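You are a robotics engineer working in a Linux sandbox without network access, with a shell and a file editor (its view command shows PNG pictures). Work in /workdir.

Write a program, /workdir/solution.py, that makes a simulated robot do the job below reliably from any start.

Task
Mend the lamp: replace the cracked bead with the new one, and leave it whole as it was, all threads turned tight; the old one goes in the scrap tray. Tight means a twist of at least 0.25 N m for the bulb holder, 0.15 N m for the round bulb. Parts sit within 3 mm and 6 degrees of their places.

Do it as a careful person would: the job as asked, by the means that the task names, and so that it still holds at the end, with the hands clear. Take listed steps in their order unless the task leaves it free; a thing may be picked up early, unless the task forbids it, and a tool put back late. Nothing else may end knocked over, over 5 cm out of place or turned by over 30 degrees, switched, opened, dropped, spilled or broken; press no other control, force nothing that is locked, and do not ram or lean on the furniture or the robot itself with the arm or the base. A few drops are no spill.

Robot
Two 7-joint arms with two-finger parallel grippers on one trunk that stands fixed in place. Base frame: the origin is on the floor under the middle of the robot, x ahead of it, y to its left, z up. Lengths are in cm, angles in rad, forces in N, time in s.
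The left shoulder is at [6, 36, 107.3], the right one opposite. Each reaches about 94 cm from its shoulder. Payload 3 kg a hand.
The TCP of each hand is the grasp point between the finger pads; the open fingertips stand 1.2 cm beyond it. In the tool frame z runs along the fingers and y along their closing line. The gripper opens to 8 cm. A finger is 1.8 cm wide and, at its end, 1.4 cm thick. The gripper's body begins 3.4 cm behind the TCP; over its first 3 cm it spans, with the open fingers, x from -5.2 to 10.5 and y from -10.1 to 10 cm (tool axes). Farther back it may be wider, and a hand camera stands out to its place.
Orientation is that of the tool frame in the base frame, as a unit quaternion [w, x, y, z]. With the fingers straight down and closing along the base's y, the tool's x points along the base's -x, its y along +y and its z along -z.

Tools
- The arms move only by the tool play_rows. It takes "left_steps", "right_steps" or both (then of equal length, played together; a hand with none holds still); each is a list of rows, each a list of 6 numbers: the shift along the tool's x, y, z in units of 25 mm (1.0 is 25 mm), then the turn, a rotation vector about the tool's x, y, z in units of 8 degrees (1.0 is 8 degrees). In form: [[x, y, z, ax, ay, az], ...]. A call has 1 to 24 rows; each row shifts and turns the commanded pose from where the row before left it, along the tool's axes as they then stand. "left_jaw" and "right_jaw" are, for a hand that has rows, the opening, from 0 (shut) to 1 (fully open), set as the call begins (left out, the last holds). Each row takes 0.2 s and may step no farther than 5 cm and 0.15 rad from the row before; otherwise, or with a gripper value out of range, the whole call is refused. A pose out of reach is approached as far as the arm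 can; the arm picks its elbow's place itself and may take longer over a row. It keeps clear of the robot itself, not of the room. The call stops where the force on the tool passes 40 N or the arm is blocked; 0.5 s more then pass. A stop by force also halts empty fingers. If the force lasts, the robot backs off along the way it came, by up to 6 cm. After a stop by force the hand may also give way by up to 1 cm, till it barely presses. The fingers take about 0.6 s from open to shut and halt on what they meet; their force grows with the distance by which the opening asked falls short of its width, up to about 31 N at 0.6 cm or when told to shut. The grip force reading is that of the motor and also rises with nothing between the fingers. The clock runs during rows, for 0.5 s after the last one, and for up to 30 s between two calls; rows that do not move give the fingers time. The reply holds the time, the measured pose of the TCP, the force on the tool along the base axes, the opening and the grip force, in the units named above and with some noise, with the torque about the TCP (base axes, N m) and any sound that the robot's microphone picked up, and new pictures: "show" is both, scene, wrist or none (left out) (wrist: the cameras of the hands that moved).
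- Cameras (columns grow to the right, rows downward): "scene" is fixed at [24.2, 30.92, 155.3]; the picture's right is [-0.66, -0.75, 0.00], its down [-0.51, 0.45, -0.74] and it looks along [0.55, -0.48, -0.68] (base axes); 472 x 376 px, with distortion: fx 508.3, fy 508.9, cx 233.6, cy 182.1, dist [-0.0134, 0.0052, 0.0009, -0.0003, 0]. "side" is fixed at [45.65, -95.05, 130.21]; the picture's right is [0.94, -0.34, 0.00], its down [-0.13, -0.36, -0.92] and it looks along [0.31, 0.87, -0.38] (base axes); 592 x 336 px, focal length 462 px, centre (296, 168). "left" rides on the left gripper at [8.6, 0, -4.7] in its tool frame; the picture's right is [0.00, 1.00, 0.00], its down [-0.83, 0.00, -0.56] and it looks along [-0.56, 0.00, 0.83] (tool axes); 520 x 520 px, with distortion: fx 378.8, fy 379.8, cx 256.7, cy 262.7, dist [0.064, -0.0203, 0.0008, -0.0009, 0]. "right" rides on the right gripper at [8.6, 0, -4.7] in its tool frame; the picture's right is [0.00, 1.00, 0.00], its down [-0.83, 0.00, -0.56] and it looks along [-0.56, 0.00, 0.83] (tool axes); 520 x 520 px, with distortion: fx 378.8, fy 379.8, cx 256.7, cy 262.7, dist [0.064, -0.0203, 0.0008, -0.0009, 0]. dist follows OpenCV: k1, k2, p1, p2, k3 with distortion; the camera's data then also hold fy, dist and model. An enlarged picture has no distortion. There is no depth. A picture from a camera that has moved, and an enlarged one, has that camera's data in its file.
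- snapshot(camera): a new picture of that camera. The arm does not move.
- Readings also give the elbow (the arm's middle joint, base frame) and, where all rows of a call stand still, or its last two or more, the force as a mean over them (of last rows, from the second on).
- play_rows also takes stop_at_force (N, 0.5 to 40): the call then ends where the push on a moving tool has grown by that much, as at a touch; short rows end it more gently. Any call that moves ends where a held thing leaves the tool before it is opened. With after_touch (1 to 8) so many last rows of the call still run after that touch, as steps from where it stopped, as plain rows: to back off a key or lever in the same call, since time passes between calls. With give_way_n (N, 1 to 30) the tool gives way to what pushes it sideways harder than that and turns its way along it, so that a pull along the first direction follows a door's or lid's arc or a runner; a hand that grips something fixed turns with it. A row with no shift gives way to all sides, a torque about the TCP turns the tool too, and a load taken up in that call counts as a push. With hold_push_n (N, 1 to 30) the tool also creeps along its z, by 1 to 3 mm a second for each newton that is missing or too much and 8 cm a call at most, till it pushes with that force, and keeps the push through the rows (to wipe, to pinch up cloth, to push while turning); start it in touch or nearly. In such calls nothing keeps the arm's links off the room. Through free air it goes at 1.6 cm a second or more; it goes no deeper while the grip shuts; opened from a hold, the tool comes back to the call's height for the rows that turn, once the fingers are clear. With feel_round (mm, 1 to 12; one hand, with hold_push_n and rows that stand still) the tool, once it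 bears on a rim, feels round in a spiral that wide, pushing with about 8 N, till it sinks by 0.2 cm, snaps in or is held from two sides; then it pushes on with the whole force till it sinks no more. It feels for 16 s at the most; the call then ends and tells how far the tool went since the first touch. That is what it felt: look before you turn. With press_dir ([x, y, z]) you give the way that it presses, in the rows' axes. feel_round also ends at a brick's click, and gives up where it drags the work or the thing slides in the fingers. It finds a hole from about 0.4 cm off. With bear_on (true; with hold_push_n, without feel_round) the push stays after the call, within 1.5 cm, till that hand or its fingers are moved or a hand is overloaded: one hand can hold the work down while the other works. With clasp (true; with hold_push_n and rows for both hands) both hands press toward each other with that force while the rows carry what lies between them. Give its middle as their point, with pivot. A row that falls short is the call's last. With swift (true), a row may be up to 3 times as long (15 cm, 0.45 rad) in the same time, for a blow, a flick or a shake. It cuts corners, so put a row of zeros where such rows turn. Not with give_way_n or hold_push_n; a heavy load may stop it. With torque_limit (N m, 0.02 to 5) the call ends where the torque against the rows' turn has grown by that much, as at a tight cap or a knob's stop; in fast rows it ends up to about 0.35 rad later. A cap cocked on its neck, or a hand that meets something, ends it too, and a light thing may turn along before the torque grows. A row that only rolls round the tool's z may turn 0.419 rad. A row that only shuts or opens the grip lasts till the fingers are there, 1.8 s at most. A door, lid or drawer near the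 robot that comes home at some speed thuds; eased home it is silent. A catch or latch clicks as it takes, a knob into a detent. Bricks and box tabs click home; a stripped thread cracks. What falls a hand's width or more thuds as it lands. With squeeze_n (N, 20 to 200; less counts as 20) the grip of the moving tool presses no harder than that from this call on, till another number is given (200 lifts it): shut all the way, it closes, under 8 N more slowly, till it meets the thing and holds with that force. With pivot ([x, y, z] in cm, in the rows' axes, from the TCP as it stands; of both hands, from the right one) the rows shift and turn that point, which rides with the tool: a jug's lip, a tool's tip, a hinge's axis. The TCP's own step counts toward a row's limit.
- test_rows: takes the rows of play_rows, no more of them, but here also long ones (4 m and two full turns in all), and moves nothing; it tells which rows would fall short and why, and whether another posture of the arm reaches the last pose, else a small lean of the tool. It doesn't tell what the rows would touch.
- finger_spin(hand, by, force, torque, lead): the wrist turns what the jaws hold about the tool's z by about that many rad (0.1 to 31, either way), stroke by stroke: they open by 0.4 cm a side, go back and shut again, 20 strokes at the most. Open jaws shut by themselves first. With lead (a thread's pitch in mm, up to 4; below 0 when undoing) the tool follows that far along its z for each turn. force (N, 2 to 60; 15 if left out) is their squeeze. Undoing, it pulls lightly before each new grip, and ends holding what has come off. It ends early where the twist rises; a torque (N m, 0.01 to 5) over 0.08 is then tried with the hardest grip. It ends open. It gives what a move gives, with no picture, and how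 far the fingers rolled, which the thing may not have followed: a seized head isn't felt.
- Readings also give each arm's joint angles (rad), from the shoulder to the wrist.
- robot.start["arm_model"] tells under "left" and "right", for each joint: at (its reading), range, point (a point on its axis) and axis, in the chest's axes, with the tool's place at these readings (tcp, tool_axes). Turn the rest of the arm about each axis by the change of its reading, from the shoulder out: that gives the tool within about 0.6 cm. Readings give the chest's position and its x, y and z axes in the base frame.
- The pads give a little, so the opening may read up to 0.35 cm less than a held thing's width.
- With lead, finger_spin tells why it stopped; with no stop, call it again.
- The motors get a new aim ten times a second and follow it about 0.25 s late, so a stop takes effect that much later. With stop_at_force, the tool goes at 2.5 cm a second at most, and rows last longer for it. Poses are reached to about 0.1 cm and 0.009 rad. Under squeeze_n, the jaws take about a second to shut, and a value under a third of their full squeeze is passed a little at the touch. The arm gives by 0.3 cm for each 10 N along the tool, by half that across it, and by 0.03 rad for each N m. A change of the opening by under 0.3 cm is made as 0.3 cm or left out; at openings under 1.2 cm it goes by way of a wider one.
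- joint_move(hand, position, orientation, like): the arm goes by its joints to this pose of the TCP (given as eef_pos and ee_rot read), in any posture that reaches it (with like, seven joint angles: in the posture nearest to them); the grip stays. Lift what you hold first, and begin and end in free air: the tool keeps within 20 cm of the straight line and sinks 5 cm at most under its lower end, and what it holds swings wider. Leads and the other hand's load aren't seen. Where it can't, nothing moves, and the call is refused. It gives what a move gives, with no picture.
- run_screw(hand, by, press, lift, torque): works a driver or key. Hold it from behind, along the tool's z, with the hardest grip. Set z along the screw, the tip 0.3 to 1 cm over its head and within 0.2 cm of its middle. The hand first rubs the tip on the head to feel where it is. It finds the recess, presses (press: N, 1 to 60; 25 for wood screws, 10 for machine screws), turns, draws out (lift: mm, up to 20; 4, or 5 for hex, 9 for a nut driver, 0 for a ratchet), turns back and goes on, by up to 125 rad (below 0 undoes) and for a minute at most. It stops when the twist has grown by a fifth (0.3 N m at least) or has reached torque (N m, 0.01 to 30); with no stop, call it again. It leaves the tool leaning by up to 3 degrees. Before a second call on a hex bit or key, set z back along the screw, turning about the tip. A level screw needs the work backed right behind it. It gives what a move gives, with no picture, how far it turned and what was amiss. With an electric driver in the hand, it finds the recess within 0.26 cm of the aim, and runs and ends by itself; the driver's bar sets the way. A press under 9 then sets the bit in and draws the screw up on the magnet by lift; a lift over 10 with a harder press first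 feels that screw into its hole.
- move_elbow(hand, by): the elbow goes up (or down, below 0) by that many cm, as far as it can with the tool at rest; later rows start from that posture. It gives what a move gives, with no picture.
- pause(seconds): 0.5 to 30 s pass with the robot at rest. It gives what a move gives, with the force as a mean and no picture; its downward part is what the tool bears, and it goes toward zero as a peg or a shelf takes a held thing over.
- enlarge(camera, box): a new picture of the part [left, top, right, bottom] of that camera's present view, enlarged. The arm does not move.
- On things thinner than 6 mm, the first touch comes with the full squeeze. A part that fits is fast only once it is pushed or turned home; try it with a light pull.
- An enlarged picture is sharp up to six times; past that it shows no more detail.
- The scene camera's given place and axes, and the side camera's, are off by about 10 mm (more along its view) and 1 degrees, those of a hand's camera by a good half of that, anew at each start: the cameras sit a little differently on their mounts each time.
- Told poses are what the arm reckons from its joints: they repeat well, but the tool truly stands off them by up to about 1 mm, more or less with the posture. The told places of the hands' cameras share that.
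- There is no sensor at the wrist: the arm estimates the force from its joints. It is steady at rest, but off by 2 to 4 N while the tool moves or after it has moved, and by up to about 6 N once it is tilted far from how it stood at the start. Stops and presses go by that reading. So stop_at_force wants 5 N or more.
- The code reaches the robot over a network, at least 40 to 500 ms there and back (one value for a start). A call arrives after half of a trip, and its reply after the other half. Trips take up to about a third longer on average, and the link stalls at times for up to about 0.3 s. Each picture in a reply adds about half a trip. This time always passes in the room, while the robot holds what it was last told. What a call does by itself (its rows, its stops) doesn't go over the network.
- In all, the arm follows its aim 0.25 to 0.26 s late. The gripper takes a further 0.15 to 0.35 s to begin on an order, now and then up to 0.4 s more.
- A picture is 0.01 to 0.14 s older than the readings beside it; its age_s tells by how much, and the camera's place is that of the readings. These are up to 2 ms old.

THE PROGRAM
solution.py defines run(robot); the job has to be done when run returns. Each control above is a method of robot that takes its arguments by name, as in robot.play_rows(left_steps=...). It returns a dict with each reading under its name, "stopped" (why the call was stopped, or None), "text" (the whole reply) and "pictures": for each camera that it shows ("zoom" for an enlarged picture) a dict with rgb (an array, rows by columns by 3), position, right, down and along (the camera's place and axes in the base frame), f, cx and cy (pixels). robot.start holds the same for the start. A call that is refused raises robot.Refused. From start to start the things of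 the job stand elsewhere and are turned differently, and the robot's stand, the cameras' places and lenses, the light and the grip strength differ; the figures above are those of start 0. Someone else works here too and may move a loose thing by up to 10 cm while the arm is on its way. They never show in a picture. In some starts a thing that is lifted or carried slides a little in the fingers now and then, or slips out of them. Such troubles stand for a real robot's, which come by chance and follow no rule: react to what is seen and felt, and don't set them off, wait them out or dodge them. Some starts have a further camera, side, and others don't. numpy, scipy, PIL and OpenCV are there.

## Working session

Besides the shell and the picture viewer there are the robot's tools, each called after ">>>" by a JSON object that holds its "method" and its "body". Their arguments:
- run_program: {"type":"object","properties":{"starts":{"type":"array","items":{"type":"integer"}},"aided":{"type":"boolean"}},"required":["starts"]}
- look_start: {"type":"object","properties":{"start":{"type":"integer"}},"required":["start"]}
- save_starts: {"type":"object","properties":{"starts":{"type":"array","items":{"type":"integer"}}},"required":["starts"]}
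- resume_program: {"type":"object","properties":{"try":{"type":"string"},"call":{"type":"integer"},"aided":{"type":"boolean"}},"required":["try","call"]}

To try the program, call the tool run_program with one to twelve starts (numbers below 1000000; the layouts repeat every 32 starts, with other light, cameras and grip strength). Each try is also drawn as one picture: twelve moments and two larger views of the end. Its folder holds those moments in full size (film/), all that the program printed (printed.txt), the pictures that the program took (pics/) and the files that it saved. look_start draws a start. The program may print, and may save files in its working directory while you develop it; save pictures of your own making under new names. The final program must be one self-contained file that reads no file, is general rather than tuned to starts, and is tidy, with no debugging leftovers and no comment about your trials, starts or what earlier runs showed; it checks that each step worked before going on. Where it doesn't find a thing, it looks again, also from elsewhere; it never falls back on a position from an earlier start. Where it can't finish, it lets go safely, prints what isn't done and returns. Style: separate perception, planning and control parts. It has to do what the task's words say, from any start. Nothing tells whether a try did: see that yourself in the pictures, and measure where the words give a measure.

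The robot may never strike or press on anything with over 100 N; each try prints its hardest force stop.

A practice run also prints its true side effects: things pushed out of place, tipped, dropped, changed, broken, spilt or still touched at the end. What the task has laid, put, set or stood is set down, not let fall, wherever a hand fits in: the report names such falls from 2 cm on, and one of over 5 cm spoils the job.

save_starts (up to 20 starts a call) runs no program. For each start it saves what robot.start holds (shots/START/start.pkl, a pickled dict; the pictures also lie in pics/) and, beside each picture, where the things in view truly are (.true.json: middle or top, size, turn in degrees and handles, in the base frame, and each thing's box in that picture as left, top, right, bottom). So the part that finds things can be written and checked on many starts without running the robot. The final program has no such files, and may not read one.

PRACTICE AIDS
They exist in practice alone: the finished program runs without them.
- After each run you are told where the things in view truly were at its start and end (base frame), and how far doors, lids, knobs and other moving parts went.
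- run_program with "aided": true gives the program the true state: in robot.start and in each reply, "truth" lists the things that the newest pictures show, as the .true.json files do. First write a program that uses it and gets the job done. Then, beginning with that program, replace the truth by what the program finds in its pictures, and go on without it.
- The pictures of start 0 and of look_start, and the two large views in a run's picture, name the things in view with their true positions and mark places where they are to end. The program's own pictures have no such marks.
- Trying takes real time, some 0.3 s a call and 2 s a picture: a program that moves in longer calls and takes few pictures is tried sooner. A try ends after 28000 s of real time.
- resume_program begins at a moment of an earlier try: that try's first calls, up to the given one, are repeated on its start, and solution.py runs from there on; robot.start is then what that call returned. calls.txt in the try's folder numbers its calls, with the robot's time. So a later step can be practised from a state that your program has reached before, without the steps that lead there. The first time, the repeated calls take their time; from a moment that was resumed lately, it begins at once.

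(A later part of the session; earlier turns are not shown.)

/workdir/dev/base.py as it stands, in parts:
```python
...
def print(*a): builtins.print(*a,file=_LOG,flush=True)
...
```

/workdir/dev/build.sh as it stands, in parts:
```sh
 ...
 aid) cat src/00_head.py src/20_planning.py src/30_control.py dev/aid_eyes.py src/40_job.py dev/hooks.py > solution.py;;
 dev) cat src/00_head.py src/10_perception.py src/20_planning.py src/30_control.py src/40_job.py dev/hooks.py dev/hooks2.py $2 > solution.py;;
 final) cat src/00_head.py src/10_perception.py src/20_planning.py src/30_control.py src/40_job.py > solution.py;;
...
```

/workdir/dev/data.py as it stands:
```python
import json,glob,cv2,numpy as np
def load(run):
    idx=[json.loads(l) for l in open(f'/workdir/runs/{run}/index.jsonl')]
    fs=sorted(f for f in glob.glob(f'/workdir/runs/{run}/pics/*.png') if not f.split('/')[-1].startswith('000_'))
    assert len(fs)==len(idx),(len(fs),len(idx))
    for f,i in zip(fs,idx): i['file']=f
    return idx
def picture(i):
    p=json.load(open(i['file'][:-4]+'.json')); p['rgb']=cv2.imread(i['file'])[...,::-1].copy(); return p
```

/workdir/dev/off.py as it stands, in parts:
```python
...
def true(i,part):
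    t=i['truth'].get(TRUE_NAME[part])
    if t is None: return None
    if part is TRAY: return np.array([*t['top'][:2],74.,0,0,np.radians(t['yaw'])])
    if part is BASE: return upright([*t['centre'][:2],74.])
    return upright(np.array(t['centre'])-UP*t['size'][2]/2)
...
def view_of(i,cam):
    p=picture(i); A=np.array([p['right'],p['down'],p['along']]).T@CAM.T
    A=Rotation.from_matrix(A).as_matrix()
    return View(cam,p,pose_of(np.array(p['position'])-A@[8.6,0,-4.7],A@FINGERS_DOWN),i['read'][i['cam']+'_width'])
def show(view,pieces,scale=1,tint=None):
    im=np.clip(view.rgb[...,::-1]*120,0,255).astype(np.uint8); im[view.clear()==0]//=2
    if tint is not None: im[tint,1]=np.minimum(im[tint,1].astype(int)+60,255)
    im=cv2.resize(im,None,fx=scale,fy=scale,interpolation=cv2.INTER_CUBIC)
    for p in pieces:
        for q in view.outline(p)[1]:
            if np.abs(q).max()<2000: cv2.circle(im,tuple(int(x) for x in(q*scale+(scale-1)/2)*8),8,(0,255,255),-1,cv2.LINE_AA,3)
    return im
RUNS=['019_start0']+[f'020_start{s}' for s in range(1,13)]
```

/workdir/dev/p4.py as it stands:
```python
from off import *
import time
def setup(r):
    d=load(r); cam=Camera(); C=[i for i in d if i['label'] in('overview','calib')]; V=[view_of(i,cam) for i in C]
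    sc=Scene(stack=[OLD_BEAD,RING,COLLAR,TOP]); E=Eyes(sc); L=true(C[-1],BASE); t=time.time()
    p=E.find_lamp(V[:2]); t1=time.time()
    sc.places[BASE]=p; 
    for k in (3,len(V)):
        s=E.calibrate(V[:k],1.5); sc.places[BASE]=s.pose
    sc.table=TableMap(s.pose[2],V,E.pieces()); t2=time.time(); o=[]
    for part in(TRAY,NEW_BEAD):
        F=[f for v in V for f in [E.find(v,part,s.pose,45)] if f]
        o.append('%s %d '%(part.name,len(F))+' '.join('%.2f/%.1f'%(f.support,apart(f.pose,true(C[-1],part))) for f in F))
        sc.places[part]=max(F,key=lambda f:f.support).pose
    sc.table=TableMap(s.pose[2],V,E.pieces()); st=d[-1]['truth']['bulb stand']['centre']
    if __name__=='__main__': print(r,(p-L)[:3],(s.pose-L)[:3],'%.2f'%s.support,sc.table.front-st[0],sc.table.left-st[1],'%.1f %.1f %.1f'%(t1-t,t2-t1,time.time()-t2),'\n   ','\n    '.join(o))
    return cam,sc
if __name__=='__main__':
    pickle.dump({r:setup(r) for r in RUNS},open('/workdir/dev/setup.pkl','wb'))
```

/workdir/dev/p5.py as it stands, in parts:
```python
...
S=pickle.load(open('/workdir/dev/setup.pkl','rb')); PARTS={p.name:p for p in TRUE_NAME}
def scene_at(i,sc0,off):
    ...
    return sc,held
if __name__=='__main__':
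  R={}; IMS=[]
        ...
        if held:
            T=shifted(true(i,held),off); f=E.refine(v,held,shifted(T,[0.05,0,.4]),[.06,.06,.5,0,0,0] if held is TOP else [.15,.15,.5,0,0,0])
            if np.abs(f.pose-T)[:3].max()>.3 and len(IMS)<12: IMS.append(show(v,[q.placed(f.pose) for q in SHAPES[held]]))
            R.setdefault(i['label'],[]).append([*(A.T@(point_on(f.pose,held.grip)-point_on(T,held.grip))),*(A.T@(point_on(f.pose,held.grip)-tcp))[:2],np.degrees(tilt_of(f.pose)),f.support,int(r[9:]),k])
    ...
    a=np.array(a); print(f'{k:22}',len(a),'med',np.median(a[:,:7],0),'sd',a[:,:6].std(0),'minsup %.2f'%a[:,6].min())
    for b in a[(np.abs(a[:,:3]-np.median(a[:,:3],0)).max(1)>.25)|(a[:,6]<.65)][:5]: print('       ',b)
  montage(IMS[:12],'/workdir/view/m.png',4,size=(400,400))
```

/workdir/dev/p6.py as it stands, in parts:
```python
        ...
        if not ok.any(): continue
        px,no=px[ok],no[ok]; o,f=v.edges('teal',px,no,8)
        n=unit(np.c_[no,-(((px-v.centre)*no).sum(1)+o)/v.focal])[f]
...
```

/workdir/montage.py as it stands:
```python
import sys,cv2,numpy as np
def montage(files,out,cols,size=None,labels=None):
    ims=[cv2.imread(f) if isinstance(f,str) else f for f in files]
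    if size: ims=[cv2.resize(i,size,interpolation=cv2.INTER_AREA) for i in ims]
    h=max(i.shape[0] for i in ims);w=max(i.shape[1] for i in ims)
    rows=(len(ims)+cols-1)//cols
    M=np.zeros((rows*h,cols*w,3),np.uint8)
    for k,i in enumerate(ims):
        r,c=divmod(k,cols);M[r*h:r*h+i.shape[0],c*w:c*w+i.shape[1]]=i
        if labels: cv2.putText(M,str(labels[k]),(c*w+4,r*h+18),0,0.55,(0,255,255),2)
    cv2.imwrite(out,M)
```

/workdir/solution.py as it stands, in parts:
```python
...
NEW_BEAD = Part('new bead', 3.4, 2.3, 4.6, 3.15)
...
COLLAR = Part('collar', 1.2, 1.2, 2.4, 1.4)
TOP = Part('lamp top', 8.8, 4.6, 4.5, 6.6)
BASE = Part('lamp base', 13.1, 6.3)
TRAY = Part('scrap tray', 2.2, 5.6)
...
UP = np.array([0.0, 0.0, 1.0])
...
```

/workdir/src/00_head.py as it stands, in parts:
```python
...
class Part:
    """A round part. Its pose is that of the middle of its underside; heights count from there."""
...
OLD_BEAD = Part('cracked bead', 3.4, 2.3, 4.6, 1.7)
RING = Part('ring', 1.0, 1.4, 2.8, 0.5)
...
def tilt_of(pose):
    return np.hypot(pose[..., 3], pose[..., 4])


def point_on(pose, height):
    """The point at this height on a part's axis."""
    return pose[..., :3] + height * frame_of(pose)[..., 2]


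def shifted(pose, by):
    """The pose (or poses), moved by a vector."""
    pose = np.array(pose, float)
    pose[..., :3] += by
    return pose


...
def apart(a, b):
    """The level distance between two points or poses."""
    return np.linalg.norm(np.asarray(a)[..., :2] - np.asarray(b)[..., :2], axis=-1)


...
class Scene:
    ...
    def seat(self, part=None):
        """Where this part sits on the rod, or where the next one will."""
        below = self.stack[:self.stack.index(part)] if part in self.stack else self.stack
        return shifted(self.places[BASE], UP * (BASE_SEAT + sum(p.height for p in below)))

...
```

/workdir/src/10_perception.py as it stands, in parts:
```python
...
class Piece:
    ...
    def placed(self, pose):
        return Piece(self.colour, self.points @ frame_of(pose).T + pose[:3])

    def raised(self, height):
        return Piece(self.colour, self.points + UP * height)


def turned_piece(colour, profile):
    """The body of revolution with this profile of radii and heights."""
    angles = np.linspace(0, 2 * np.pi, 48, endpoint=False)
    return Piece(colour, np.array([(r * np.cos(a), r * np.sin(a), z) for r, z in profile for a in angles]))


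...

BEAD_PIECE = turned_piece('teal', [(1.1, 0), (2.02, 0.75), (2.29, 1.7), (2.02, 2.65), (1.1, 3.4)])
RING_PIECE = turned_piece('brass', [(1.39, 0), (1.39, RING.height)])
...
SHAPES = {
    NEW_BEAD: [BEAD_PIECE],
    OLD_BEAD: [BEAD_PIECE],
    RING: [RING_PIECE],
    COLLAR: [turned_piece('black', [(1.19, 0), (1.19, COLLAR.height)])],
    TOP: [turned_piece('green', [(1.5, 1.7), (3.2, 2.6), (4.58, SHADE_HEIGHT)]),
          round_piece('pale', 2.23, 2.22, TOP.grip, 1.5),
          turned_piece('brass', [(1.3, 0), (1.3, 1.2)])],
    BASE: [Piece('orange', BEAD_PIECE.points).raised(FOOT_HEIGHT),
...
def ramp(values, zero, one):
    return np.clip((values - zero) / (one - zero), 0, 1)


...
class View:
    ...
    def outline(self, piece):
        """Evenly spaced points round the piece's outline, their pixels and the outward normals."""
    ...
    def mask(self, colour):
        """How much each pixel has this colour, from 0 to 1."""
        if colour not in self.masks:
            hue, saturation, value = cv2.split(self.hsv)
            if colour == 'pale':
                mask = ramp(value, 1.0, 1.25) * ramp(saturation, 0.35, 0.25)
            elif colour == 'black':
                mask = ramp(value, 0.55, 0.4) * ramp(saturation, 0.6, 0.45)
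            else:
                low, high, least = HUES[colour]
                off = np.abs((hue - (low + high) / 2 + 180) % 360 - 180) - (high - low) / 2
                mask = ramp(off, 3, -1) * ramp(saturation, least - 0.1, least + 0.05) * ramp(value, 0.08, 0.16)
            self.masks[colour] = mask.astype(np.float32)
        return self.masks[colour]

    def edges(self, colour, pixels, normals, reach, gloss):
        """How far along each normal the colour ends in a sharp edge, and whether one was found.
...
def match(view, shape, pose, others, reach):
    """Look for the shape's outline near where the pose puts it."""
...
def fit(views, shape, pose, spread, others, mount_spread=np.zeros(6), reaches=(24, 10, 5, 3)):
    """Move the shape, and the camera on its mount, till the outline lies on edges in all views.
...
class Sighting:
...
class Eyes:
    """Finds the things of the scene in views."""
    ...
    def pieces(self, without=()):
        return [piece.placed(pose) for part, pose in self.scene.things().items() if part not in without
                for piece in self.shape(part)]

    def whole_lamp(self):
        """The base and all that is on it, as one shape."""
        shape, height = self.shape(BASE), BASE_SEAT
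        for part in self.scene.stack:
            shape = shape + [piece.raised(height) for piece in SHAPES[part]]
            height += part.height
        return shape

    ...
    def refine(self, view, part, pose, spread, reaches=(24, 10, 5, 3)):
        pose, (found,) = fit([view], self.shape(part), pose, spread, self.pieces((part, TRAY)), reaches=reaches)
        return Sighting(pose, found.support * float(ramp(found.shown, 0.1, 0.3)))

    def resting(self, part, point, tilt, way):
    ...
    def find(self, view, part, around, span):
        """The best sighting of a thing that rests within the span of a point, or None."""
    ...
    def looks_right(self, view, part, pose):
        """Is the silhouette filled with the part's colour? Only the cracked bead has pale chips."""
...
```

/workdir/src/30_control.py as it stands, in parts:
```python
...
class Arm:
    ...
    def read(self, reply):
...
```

View /workdir/view/m.png

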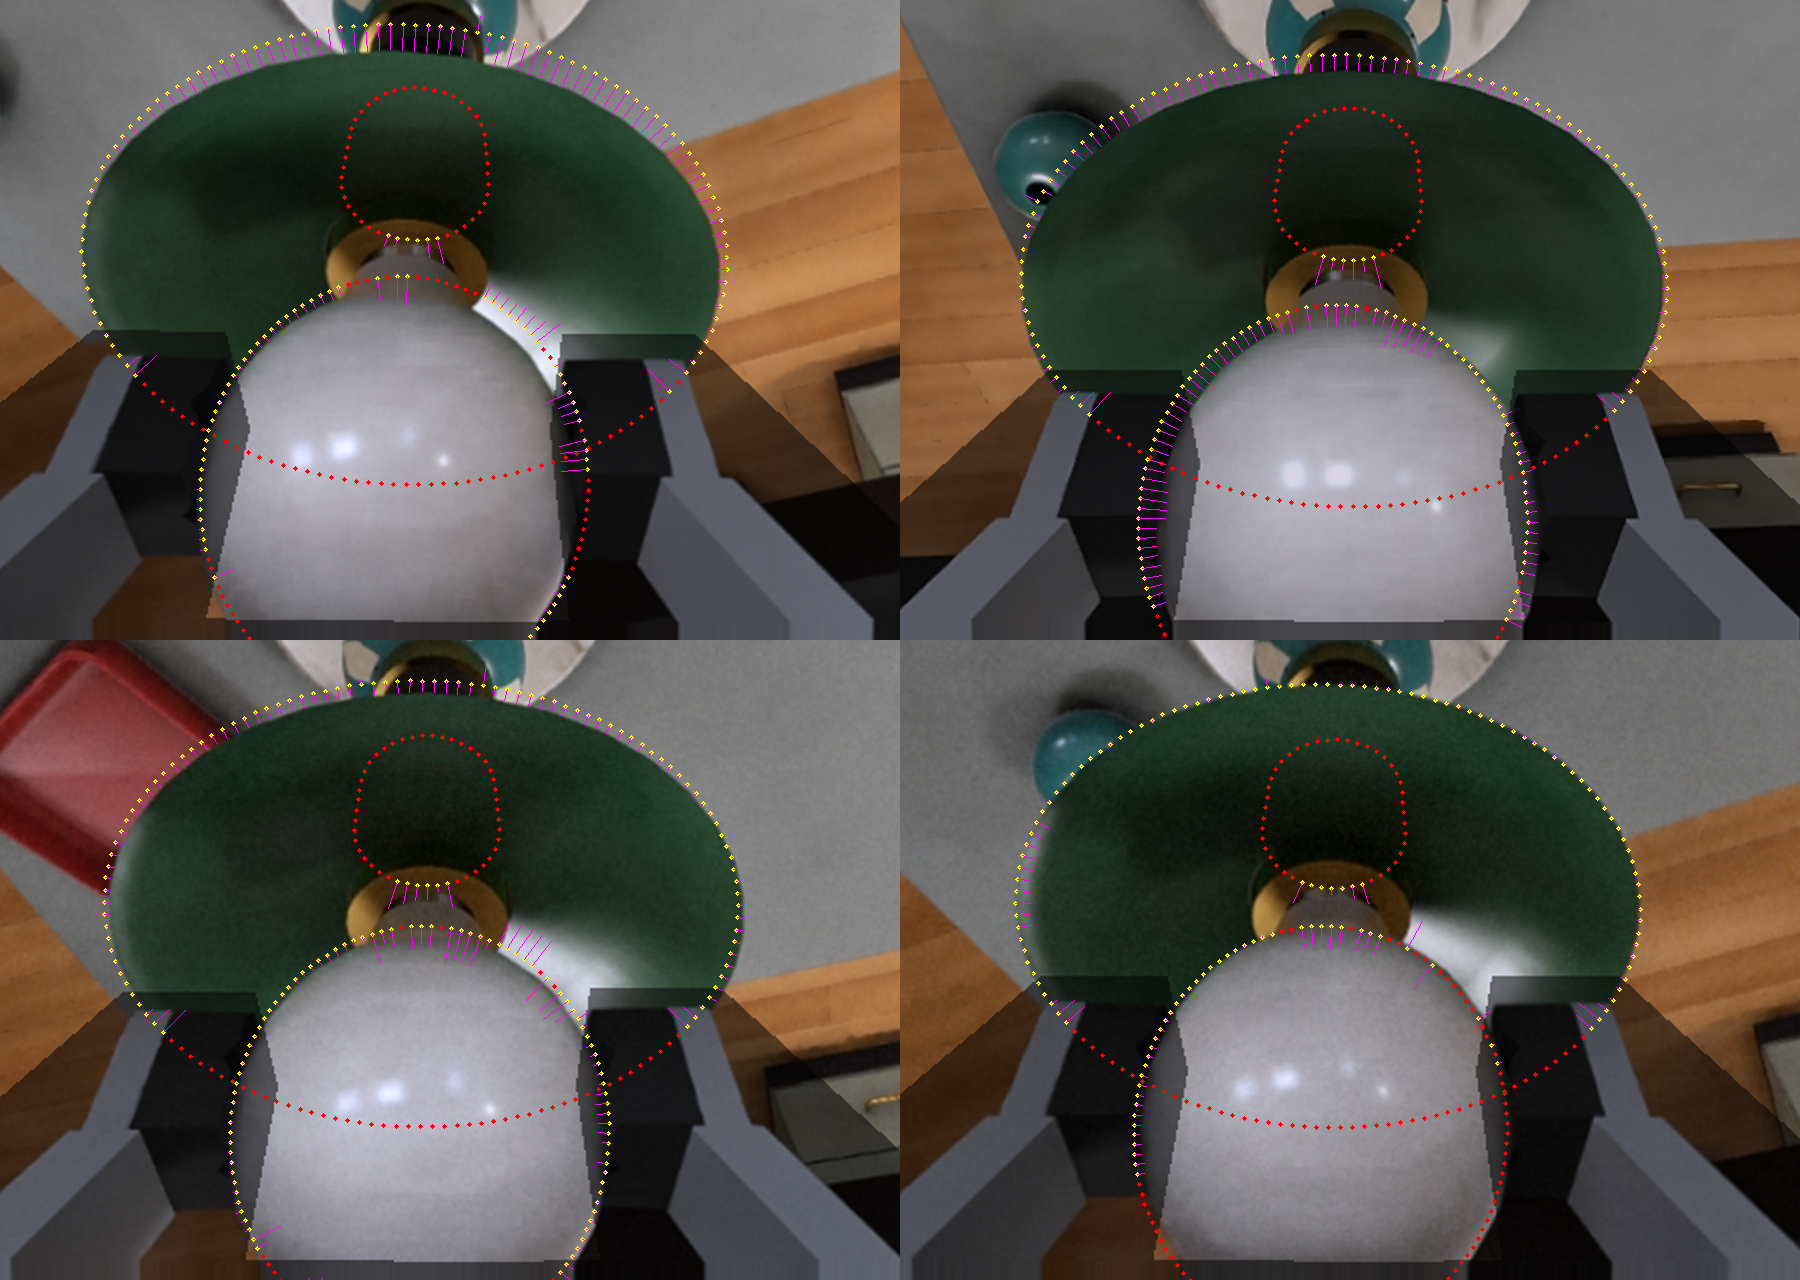

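```bash
cd /workdir && python - <<'E'
s=open('src/10_perception.py').read()
def rep(a,b):
    global s
    assert s.count(a)==1,(s.count(a),a); s=s.replace(a,b)
rep('''          turned_piece('brass', [(1.3, 0), (1.3, 1.2)])],''','''          turned_piece('brass', [(1.3, 0), (1.3, 1.2)]),
          turned_piece('brass', [(1.2, 3.4)])],''')
rep('''        pose, (found,) = fit([view], self.shape(part), pose, spread, self.pieces((part, TRAY)), reaches=reaches)
        return Sighting(pose, found.support * float(ramp(found.shown, 0.1, 0.3)))
''','''        """Fit a part to one view; it tilts about the point by which it is gripped."""
        shape = [piece.raised(-part.grip) for piece in self.shape(part)]
        centred = np.r_[point_on(pose, part.grip), pose[3:]]
        centred, (found,) = fit([view], shape, centred, spread, self.pieces((part, TRAY)), reaches=reaches)
        pose = np.r_[point_on(centred, -part.grip), centred[3:]]
        return Sighting(pose, found.support * float(ramp(found.shown, 0.1, 0.25)))
''')
open('src/10_perception.py','w').write(s)
s=open('dev/p5.py').read()
rep("[.06,.06,.5,0,0,0] if held is TOP","[.06,.06,.5,.04,.04,0] if held is TOP")
rep("            if np.abs(f.pose-T)[:3].max()>.3","            if held is TOP: T=shifted(T,UP*1.7); f.pose=np.r_[point_on(f.pose,1.7),f.pose[3:]]; held=Part('x',0,0); R.setdefault('held top tilt',[]).append([np.degrees(tilt_of(f.pose))-i['truth']['bulb holder']['tilt'],0,0,0,0,0,1,0,0][::-1][::-1])\n            if held in SHAPES and np.abs(f.pose-T)[:3].max()>.25")
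rep("(np.abs(a[:,:3]-np.median(a[:,:3],0)).max(1)>.25)|(a[:,6]<.65)][:5]","(np.abs(a[:,:3]-np.median(a[:,:3],0)).max(1)>(.22 if 'tilt' not in k else 1.5))|(a[:,6]<.5)][:4]")
open('dev/p5.py','w').write(s)
E
cd dev && python p4.py | grep start; python p5.py
```

```text
019_start0 [-0.14 -0.98 -0.54] [ 0.01 -0.16 -0.02] 0.93 -27.5 34.5 0.3 1.5 1.7 
020_start1 [-0.   -0.01  0.09] [-0.03  0.02 -0.04] 0.91 -28.5 34.5 0.3 1.5 1.5 
020_start2 [-0.16 -0.27 -0.36] [-0.15  0.14 -0.12] 0.91 -28.5 34.5 0.3 1.5 1.8 
020_start3 [-0.07 -0.12 -1.01] [ 0.15 -0.03  0.08] 0.94 -27.5 34.5 0.4 1.6 1.8 
020_start4 [-0.3   0.3   0.95] [ 0.07 -0.11 -0.05] 0.91 -27.5 34.5 0.4 1.6 1.4 
020_start5 [-0.15 -0.37 -0.58] [ 0.13 -0.05 -0.03] 0.95 -27.5 34.5 0.4 1.6 2.0 
020_start6 [ 0.18 -0.14 -0.48] [0.11 0.04 0.02] 0.93 -27.5 34.5 0.4 1.6 1.7 
020_start7 [-0.86 -0.07  0.41] [-0.17 -0.07 -0.12] 0.95 -28.5 34.5 0.3 1.6 1.5 
020_start8 [-0.19  0.05 -0.41] [ 0.08 -0.13 -0.01] 0.93 -27.5 34.5 0.3 1.5 1.5 
020_start9 [-0.03 -0.08  0.16] [0.03 0.03 0.04] 0.93 -27.5 34.5 0.3 1.4 1.6 
020_start10 [-0.12  0.33  0.1 ] [-0.09  0.   -0.05] 0.94 -28.5 34.5 0.3 1.5 1.4 
020_start11 [-0.12 -0.3   0.77] [0.01 0.08 0.06] 0.91 -27.5 34.5 0.3 1.4 1.5 
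020_start12 [-0.55  0.16 -0.48] [-0.    0.12 -0.07] 0.94 -28.5 34.5 0.3 1.4 1.6 
NOT ON ROD 019_start0 39 collar
NOT ON ROD 020_start2 39 collar
NOT ON ROD 020_start6 39 collar
MISS 020_start8 24 locate scrap tray
NOT ON ROD 020_start10 39 collar
NOT ON ROD 020_start12 41 collar
locate lamp base       78 med [-0.03  0.    0.08  0.    0.    0.    0.86] sd [0.04 0.03 0.04 0.   0.   0.  ] minsup 0.75
rod lamp top           13 med [ 0.01 -0.   -0.01  0.    0.    0.    0.9 ] sd [0.02 0.02 0.02 0.   0.   0.  ] minsup 0.84
held top tilt          39 med [0.3 0.  0.  0.  0.  0.  1. ] sd [0.82 0.   0.   0.   0.   0.  ] minsup 1.00
        [-1.55  0.    0.    0.    0.    0.    1.    0.    0.  ]
        [1.81 0.   0.   0.   0.   0.   1.   0.   0.  ]
        [1.93 0.   0.   0.   0.   0.   1.   0.   0.  ]
        [-1.35  0.    0.    0.    0.    0.    1.    0.    0.  ]
held lamp top          39 med [ 0.02 -0.01  0.03  0.06 -0.01  1.24  0.72] sd [0.11 0.07 0.11 0.08 0.07 0.66] minsup 0.53
        [-0.28 -0.1  -0.44 -0.2  -0.02  2.4   0.53  0.   10.  ]
        [-0.17  0.09 -0.26 -0.11  0.07  1.45  0.58  0.   11.  ]
locate lamp top        19 med [ 0.02 -0.01 -0.02  0.    0.    0.    0.95] sd [0.05 0.06 0.02 0.   0.   0.  ] minsup 0.88
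rod collar             14 med [ 0.01 -0.    0.05  0.    0.    0.    0.87] sd [0.05 0.04 0.02 0.   0.   0.  ] minsup 0.57
held collar            38 med [-0.01  0.01  0.07  0.03 -0.    0.    0.82] sd [0.03 0.04 0.03 0.05 0.01 0.  ] minsup 0.51
locate collar          19 med [-0.01 -0.01  0.06  0.    0.    0.    1.  ] sd [0.04 0.06 0.02 0.   0.   0.  ] minsup 0.89
rod ring               19 med [0.01 0.   0.03 0.   0.   0.   0.88] sd [0.04 0.05 0.02 0.   0.   0.  ] minsup 0.67
held ring              37 med [ 0.    0.01  0.05  0.06 -0.01  0.    0.98] sd [0.04 0.04 0.04 0.05 0.01 0.  ] minsup 0.70
locate ring            19 med [0.02 0.02 0.03 0.   0.   0.   0.94] sd [0.04 0.03 0.01 0.   0.   0.  ] minsup 0.92
rod cracked bead       11 med [ 0.09 -0.   -0.01  0.    0.    0.    0.73] sd [0.05 0.03 0.03 0.   0.   0.  ] minsup 0.64
held cracked bead      18 med [0.06 0.01 0.15 0.09 0.   0.   0.56] sd [0.12 0.06 0.13 0.12 0.04 0.  ] minsup 0.47
        [-0.12  0.01  0.36 -0.16  0.    0.    0.48  5.   22.  ]
        [-0.04 -0.02  0.31 -0.12  0.01  0.    0.48  6.   22.  ]
        [ 0.15 -0.16  0.11  0.13 -0.11  0.    0.47  6.   23.  ]
        [-0.2   0.07  0.16 -0.02  0.04  0.    0.57  7.   22.  ]
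locate scrap tray      7 med [-0.13  0.09  0.19  0.    0.    0.    0.72] sd [0.49 0.43 0.26 0.   0.   0.  ] minsup 0.57
        [-1.37  0.27  0.53  0.    0.    0.    0.64  0.   24.  ]
        [ 0.14  0.04  0.11  0.    0.    0.    0.99  4.   24.  ]
        [-0.13 -0.21  0.19  0.    0.    0.    0.72  5.   24.  ]
        [-0.51  0.77  0.43  0.    0.    0.    0.69  6.   24.  ]
locate new bead        17 med [ 0.15 -0.   -0.08  0.    0.    0.    0.91] sd [0.1  0.03 0.08 0.   0.   0.  ] minsup 0.79
        [-0.1  -0.04  0.01  0.    0.    0.    0.96 12.   25.  ]
held new bead          24 med [0.03 0.04 0.04 0.06 0.   0.   0.61] sd [0.1  0.05 0.13 0.13 0.03 0.  ] minsup 0.44
        [-0.19 -0.02  0.37 -0.14 -0.02  0.    0.63  6.   28.  ]
        [-0.02 -0.06  0.19 -0.03 -0.05  0.    0.48  8.   26.  ]
        [ 0.05  0.06  0.07  0.08 -0.01  0.    0.47  8.   27.  ]
        [-0.02 -0.01  0.22 -0.02 -0.01  0.    0.49  8.   30.  ]
rod new bead           7 med [ 0.01  0.   -0.01  0.    0.    0.    0.81] sd [0.09 0.05 0.02 0.   0.   0.  ] minsup 0.73
locate cracked bead    1 med [ 0.17 -0.   -0.06  0.    0.    0.    0.87] sd [0. 0. 0. 0. 0. 0.] minsup 0.87
```

```bash
cd /workdir && cat > dev/p8.py <<'E'
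from p5 import *
def dbg(v,pieces,reach=6,box=130,size=400):
    im=show(v,[],3)
    for q in pieces:
        rim,px,no=v.outline(q); o,f=v.edges(q.colour,px,no,reach,len(px)//12)
        for p,n,oo,ff in zip(px,no,o,f):
            cv2.circle(im,tuple((p*3+1).astype(int).tolist()),2,(0,255,255) if ff else (0,0,255),-1)
            if ff: cv2.line(im,tuple((p*3+1).astype(int).tolist()),tuple(((p+n*oo)*3+1).astype(int).tolist()),(255,0,255),1)
    px=v.outline(pieces[0])[1]; c=(px.mean(0)*3).astype(int); b=int(np.ptp(px,axis=0).max()*1.8)
    return cv2.resize(cv2.getRectSubPix(im,(2*b,2*b),tuple(c.tolist())),(size,size),interpolation=cv2.INTER_AREA)
if __name__=='__main__':
  ims=[]
  for lab,part,n in(('locate new bead',NEW_BEAD,4),('held new bead',NEW_BEAD,4),('rod collar',COLLAR,4)):
    c=0
    for r in('019_start0','020_start2','020_start6','020_start10'):
        d=load(r); cam,sc0=S[r]; off=(sc0.places[BASE]-true(d[8],BASE))[:3]
        i=d[39] if part is COLLAR else [i for i in d if i['label']==lab][-1]
        v=view_of(i,cam); T=shifted(true(i,part),off); ims.append(dbg(v,[q.placed(T) for q in SHAPES[part]]))
  montage(ims,'/workdir/view/m.png',4)
E
cd dev && python p8.py
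```

```text
(no output)
```

View /workdir/view/m.png

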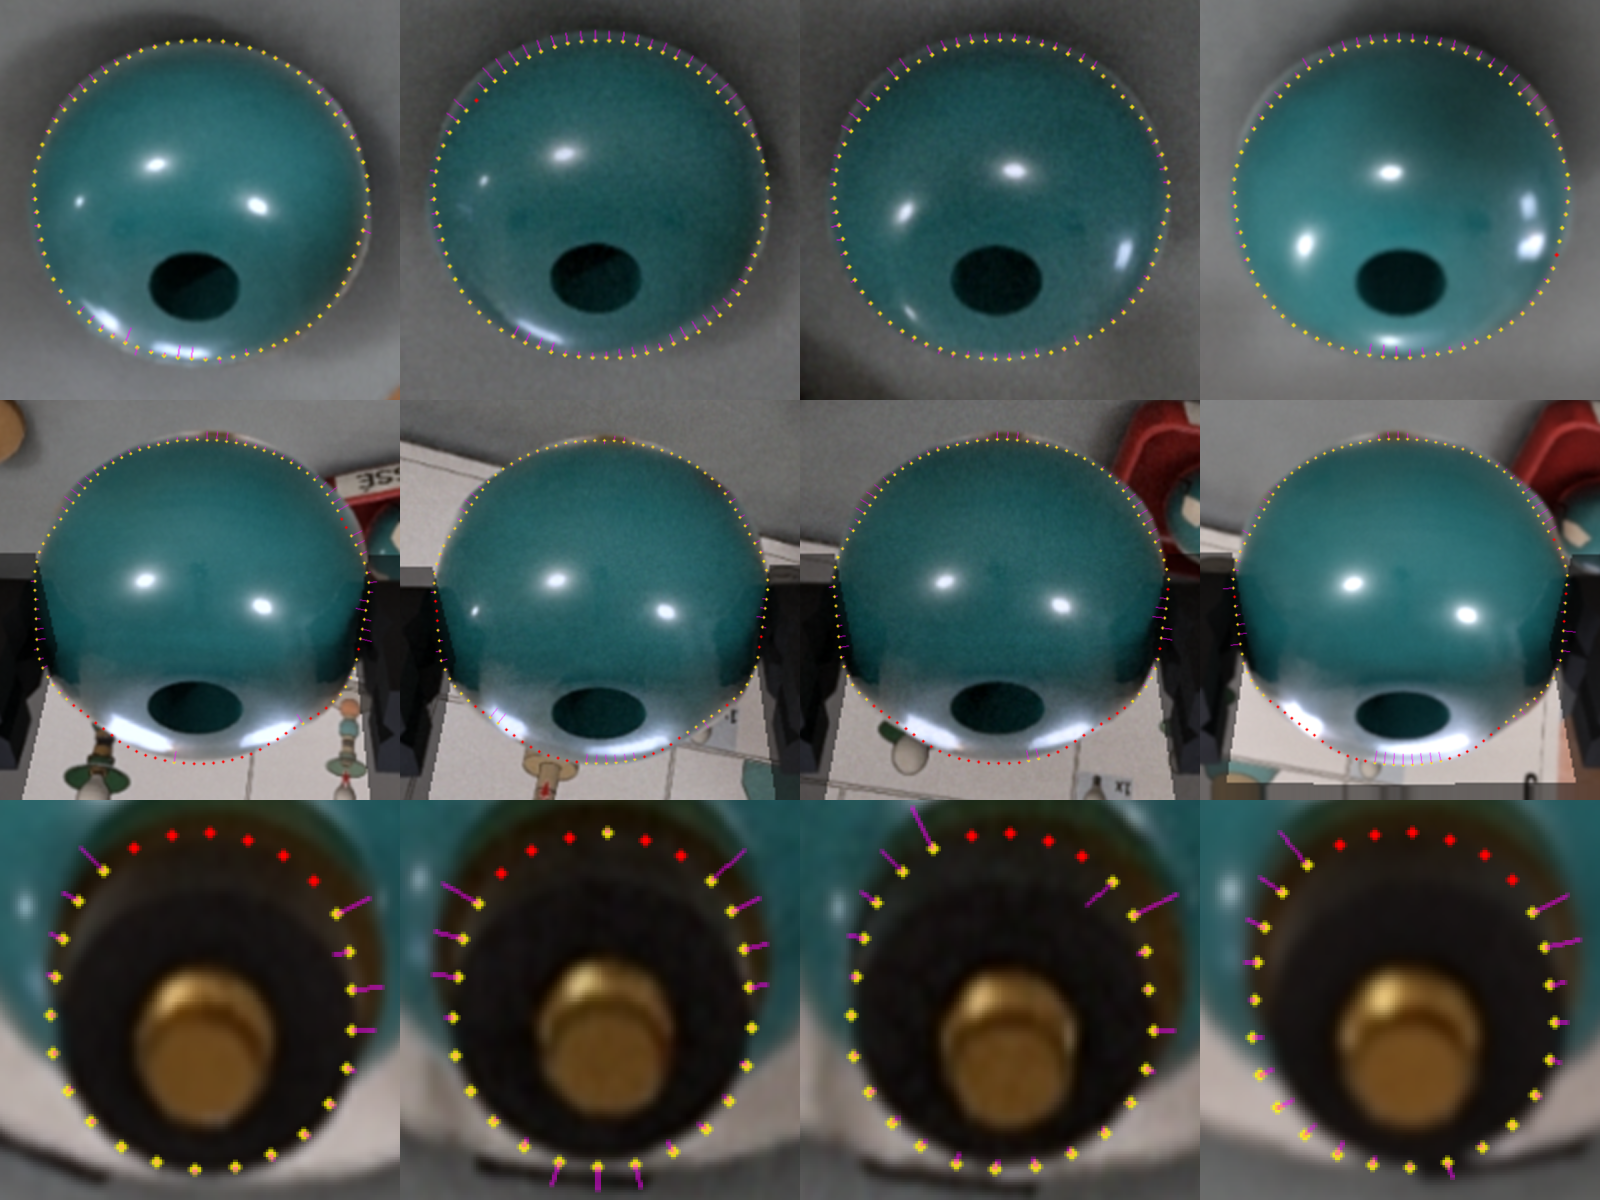

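```bash
cd /workdir/dev && sed -i "s/o,f=v.edges('teal',px,no,8)/o,f=v.edges('teal',px,no,8,len(rim)\/\/12)/" p6.py && python p6.py | awk '{print $1,$3,$6,$9}' | tr '\n' ';'
```

```text
-77.5 1.90 0.00 0.00;-72.5 1.95 0.00 0.00;-67.5 1.99 0.00 1.96;-62.5 2.02 0.00 2.00;-57.5 2.02 0.00 2.01;-52.5 2.02 2.15 2.11;-47.5 2.07 2.20 2.12;-42.5 2.13 2.19 2.18;-37.5 2.18 2.19 2.21;-32.5 2.21 2.22 2.25;-27.5 2.23 2.30 2.28;-22.5 2.23 2.32 2.29;-17.5 2.21 2.33 2.29;-12.5 2.24 2.33 2.30;-7.5 2.27 2.30 2.26;-2.5 2.29 2.29 2.26;2.5 2.29 2.32 2.29;7.5 2.27 2.28 2.28;12.5 2.24 2.27 2.26;17.5 2.21 2.23 2.22;22.5 2.23 2.20 2.20;27.5 2.23 2.20 2.22;32.5 2.21 2.17 2.19;37.5 2.18 2.14 2.16;42.5 2.13 2.07 2.11;47.5 2.07 2.08 2.03;52.5 2.02 2.06 2.01;57.5 2.02 1.93 1.90;
```

```bash
cd /workdir && python - <<'E'
s=open('src/10_perception.py').read()
def rep(a,b):
    global s
    assert s.count(a)==1,(s.count(a),a); s=s.replace(a,b)
rep("BEAD_PIECE = turned_piece('teal', [(1.1, 0), (2.02, 0.75), (2.29, 1.7), (2.02, 2.65), (1.1, 3.4)])",
"""BEAD_PIECE = turned_piece('teal', [(r, 1.7 + side * z) for r, z in ((2.29, 0), (2.21, 0.55), (1.8, 1.22), (1.1, 1.7))
                                   for side in (-1, 1)])
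BEAD_HOLE = turned_piece('dark', [(0.6, 3.4)])""")
rep("NEW_BEAD: [BEAD_PIECE],\n    OLD_BEAD: [BEAD_PIECE],","NEW_BEAD: [BEAD_PIECE, BEAD_HOLE],\n    OLD_BEAD: [BEAD_PIECE, BEAD_HOLE],")
rep("""            elif colour == 'black':
""","""            elif colour == 'dark':
                mask = ramp(value, 0.6, 0.4)
            elif colour == 'black':
""")
rep("""            shape = shape + [piece.raised(height) for piece in SHAPES[part]]""","""            shape = shape + [piece.raised(height) for piece in SHAPES[part] if piece is not BEAD_HOLE]""")
open('src/10_perception.py','w').write(s)
E
cat > dev/p9.py <<'E'
from p5 import *
import sys
out=[]; ims=[]
for r in RUNS[int(sys.argv[1])::2]:
    d=load(r); cam,sc0=S[r]; off=(sc0.places[BASE]-true(d[8],BASE))[:3]
    for k,i in enumerate(d):
        if i['cam']!='right' or k in(3,5,6,7) or (k>9 and k%2): continue
        if k<9: i=dict(i,truth=d[8]['truth'])
        v=view_of(i,cam)
        for part in(NEW_BEAD,OLD_BEAD,RING,COLLAR,TOP,TRAY):
            sc,held=scene_at(i,sc0,off); v.foreground=v.foreground[:2]
            for p in(OLD_BEAD,NEW_BEAD,RING,COLLAR,TOP):
                t=true(i,p)
                if t is not None and np.linalg.norm(point_on(t,p.grip)-v.tool[:3])<2 : v.foreground+=[q.placed(t) for q in SHAPES[p]]
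            T=sc.places.pop(part,None); E=Eyes(sc); E.GOOD=.35
            if part in sc.stack: 
                if part is not sc.stack[-1]: continue
                f=E.refine(v,part,sc.seat(part),[.15,.15,.6 if part is TOP else .1,0,0,0],(6,4,3)); E.looks_right(v,part,f.pose); out.append((part.name,'rod',f.support,E.fill,E.chips,r,k,0)); continue
            if part is not TRAY and len(sc.stack)=={NEW_BEAD:0,OLD_BEAD:0,RING:1,COLLAR:2,TOP:3}[part] and k>8:
                f=E.refine(v,part,sc.seat(),[.15,.15,.6 if part is TOP else .1,0,0,0],(6,4,3)); E.looks_right(v,part,f.pose); out.append((part.name,'norod',f.support,E.fill,E.chips,r,k,0))
            f=E.find(v,part,sc.places[BASE],40)
            if f:
                E.looks_right(v,part,f.pose); ok=T is not None and apart(f.pose,T)<1.5
                out.append((part.name,'true' if ok else 'false',f.support,E.fill,E.chips,r,k,np.degrees(tilt_of(f.pose))))
                if not ok and f.support>.5: ims.append(cv2.putText(cv2.resize(show(v,[q.placed(f.pose) for q in SHAPES[part]]),(300,300)),'%s %.2f %.2f'%(part.name,f.support,E.fill),(5,20),0,.6,(255,255,0),2))
            elif T is not None and match(v,SHAPES[part],T,E.pieces((TRAY,)),4).shown>.6: out.append((part.name,'miss',0,0,0,r,k,0))
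pickle.dump((out,ims),open(f'/tmp/p9_{sys.argv[1]}.pkl','wb'))
E
cat > dev/p9b.py <<'E'
from off import *
out=[];ims=[]
for k in(0,1):
    a,b=pickle.load(open(f'/tmp/p9_{k}.pkl','rb')); out+=a; ims+=b
for key in sorted({o[:2] for o in out}):
    a=np.array([[*o[2:5],o[7]] for o in out if o[:2]==key]); q=lambda c:np.percentile(a[:,c],[0,5,50,95,100])
    print(f'{key[0]:13}{key[1]:6}{len(a):4} sup',q(0),'fill',q(1),*(['chips',q(2)] if 'bead' in key[0] else []),'tilted',(a[:,3]>10).sum(),[(o[5][9:],o[6]) for o in out if o[:2]==key][:6] if key[1]=='miss' else '')
print(len(ims)); montage(ims[::max(1,len(ims)//20)][:20],'/workdir/view/m.png',5)
E
cd dev && python p4.py >/dev/null; export OMP_NUM_THREADS=1; python p5.py | grep -E "bead|top" ; (python p9.py 0 & python p9.py 1; wait); python p9b.py
```

```text
MISS 020_start12 25 locate new bead
rod lamp top           13 med [ 0.01 -0.   -0.01  0.    0.    0.    0.9 ] sd [0.02 0.02 0.02 0.   0.   0.  ] minsup 0.83
held top tilt          39 med [0.31 0.   0.   0.   0.   0.   1.  ] sd [0.82 0.   0.   0.   0.   0.  ] minsup 1.00
held lamp top          39 med [ 0.02 -0.01  0.03  0.06 -0.01  1.25  0.72] sd [0.11 0.07 0.11 0.08 0.07 0.66] minsup 0.53
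locate lamp top        19 med [ 0.02 -0.01 -0.02  0.    0.    0.    0.95] sd [0.05 0.06 0.02 0.   0.   0.  ] minsup 0.88
rod cracked bead       11 med [ 0.09 -0.01  0.01  0.    0.    0.    0.74] sd [0.05 0.04 0.06 0.   0.   0.  ] minsup 0.67
held cracked bead      18 med [ 0.06  0.02  0.07  0.08 -0.    0.    0.64] sd [0.1  0.03 0.08 0.09 0.02 0.  ] minsup 0.38
locate new bead        16 med [ 0.15  0.01 -0.1   0.    0.    0.    0.89] sd [0.05 0.04 0.06 0.   0.   0.  ] minsup 0.83
held new bead          24 med [0.06 0.05 0.02 0.08 0.01 0.   0.65] sd [0.05 0.05 0.07 0.07 0.03 0.  ] minsup 0.34
rod new bead           7 med [ 0.03 -0.   -0.02  0.    0.    0.    0.91] sd [0.05 0.06 0.04 0.   0.   0.  ] minsup 0.81
locate cracked bead    1 med [ 0.13 -0.02  0.01  0.    0.    0.    0.79] sd [0. 0. 0. 0. 0. 0.] minsup 0.79
collar       false   63 sup [0.35 0.37 0.54 0.87 1.  ] fill [0.17 0.22 0.67 0.99 1.  ] tilted 44 
collar       miss     1 sup [0. 0. 0. 0. 0.] fill [0. 0. 0. 0. 0.] tilted 0 [('8', 30)]
collar       norod   39 sup [0.   0.   0.   0.02 0.02] fill [0.   0.   0.   0.01 0.03] tilted 0 
collar       rod     39 sup [0.   0.   0.   0.76 0.84] fill [0.   0.   0.   0.81 0.84] tilted 0 
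collar       true    26 sup [0.55 0.71 0.99 1.   1.  ] fill [0.55 0.98 1.   1.   1.  ] tilted 1 
cracked bead false    1 sup [0.39 0.39 0.39 0.39 0.39] fill [0.76 0.76 0.76 0.76 0.76] chips [0. 0. 0. 0. 0.] tilted 0 
cracked bead miss     1 sup [0. 0. 0. 0. 0.] fill [0. 0. 0. 0. 0.] chips [0. 0. 0. 0. 0.] tilted 0 [('4', 28)]
cracked bead norod   43 sup [0. 0. 0. 0. 0.] fill [0. 0. 0. 0. 0.] chips [0.   0.   0.   0.36 0.36] tilted 0 
cracked bead rod     24 sup [0.   0.   0.66 0.83 0.85] fill [0.   0.   0.67 0.69 0.71] chips [0.   0.   0.11 0.12 0.12] tilted 0 
cracked bead true    22 sup [0.45 0.47 0.83 0.91 0.94] fill [0.57 0.6  0.74 0.76 0.79] chips [0.08 0.08 0.1  0.13 0.13] tilted 0 
lamp top     false   12 sup [0.36 0.38 0.44 0.5  0.51] fill [0.67 0.77 0.95 0.98 0.98] tilted 12 
lamp top     norod   39 sup [0.   0.   0.   0.04 0.13] fill [0.   0.   0.01 0.06 0.37] tilted 0 
lamp top     rod     78 sup [0.63 0.67 0.92 0.99 0.99] fill [0.67 0.72 0.99 1.   1.  ] tilted 0 
lamp top     true    14 sup [0.37 0.39 0.95 0.97 0.98] fill [0.38 0.46 1.   1.   1.  ] tilted 1 
new bead     false    1 sup [0.39 0.39 0.39 0.39 0.39] fill [0.76 0.76 0.76 0.76 0.76] chips [0. 0. 0. 0. 0.] tilted 0 
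new bead     miss     1 sup [0. 0. 0. 0. 0.] fill [0. 0. 0. 0. 0.] chips [0. 0. 0. 0. 0.] tilted 0 [('12', 10)]
new bead     norod   43 sup [0. 0. 0. 0. 0.] fill [0. 0. 0. 0. 0.] chips [0.   0.   0.   0.36 0.36] tilted 0 
new bead     rod     15 sup [0.   0.   0.   0.98 0.98] fill [0.   0.   0.   0.84 0.84] chips [0. 0. 0. 0. 0.] tilted 0 
new bead     true    87 sup [0.44 0.71 0.91 1.   1.  ] fill [0.36 0.87 0.96 0.99 0.99] chips [0. 0. 0. 0. 0.] tilted 0 
ring         false   49 sup [0.35 0.42 0.56 0.97 1.  ] fill [0.62 0.82 0.99 1.   1.  ] tilted 38 
ring         norod   39 sup [0.   0.   0.   0.   0.02] fill [0.   0.   0.12 0.22 0.45] tilted 0 
ring         rod     39 sup [0.   0.   0.64 0.96 1.  ] fill [0.   0.   0.88 0.98 0.98] tilted 0 
ring         true    21 sup [0.82 0.84 0.93 0.98 1.  ] fill [0.92 0.95 0.98 0.99 1.  ] tilted 0 
scrap tray   false    5 sup [0.35 0.38 0.52 0.76 0.79] fill [0.48 0.48 0.65 0.97 0.99] tilted 0 
scrap tray   miss     1 sup [0. 0. 0. 0. 0.] fill [0. 0. 0. 0. 0.] tilted 0 [('12', 8)]
scrap tray   true   120 sup [0.48 0.57 0.88 1.   1.  ] fill [0.2  0.47 0.84 1.   1.  ] tilted 0 
68
```

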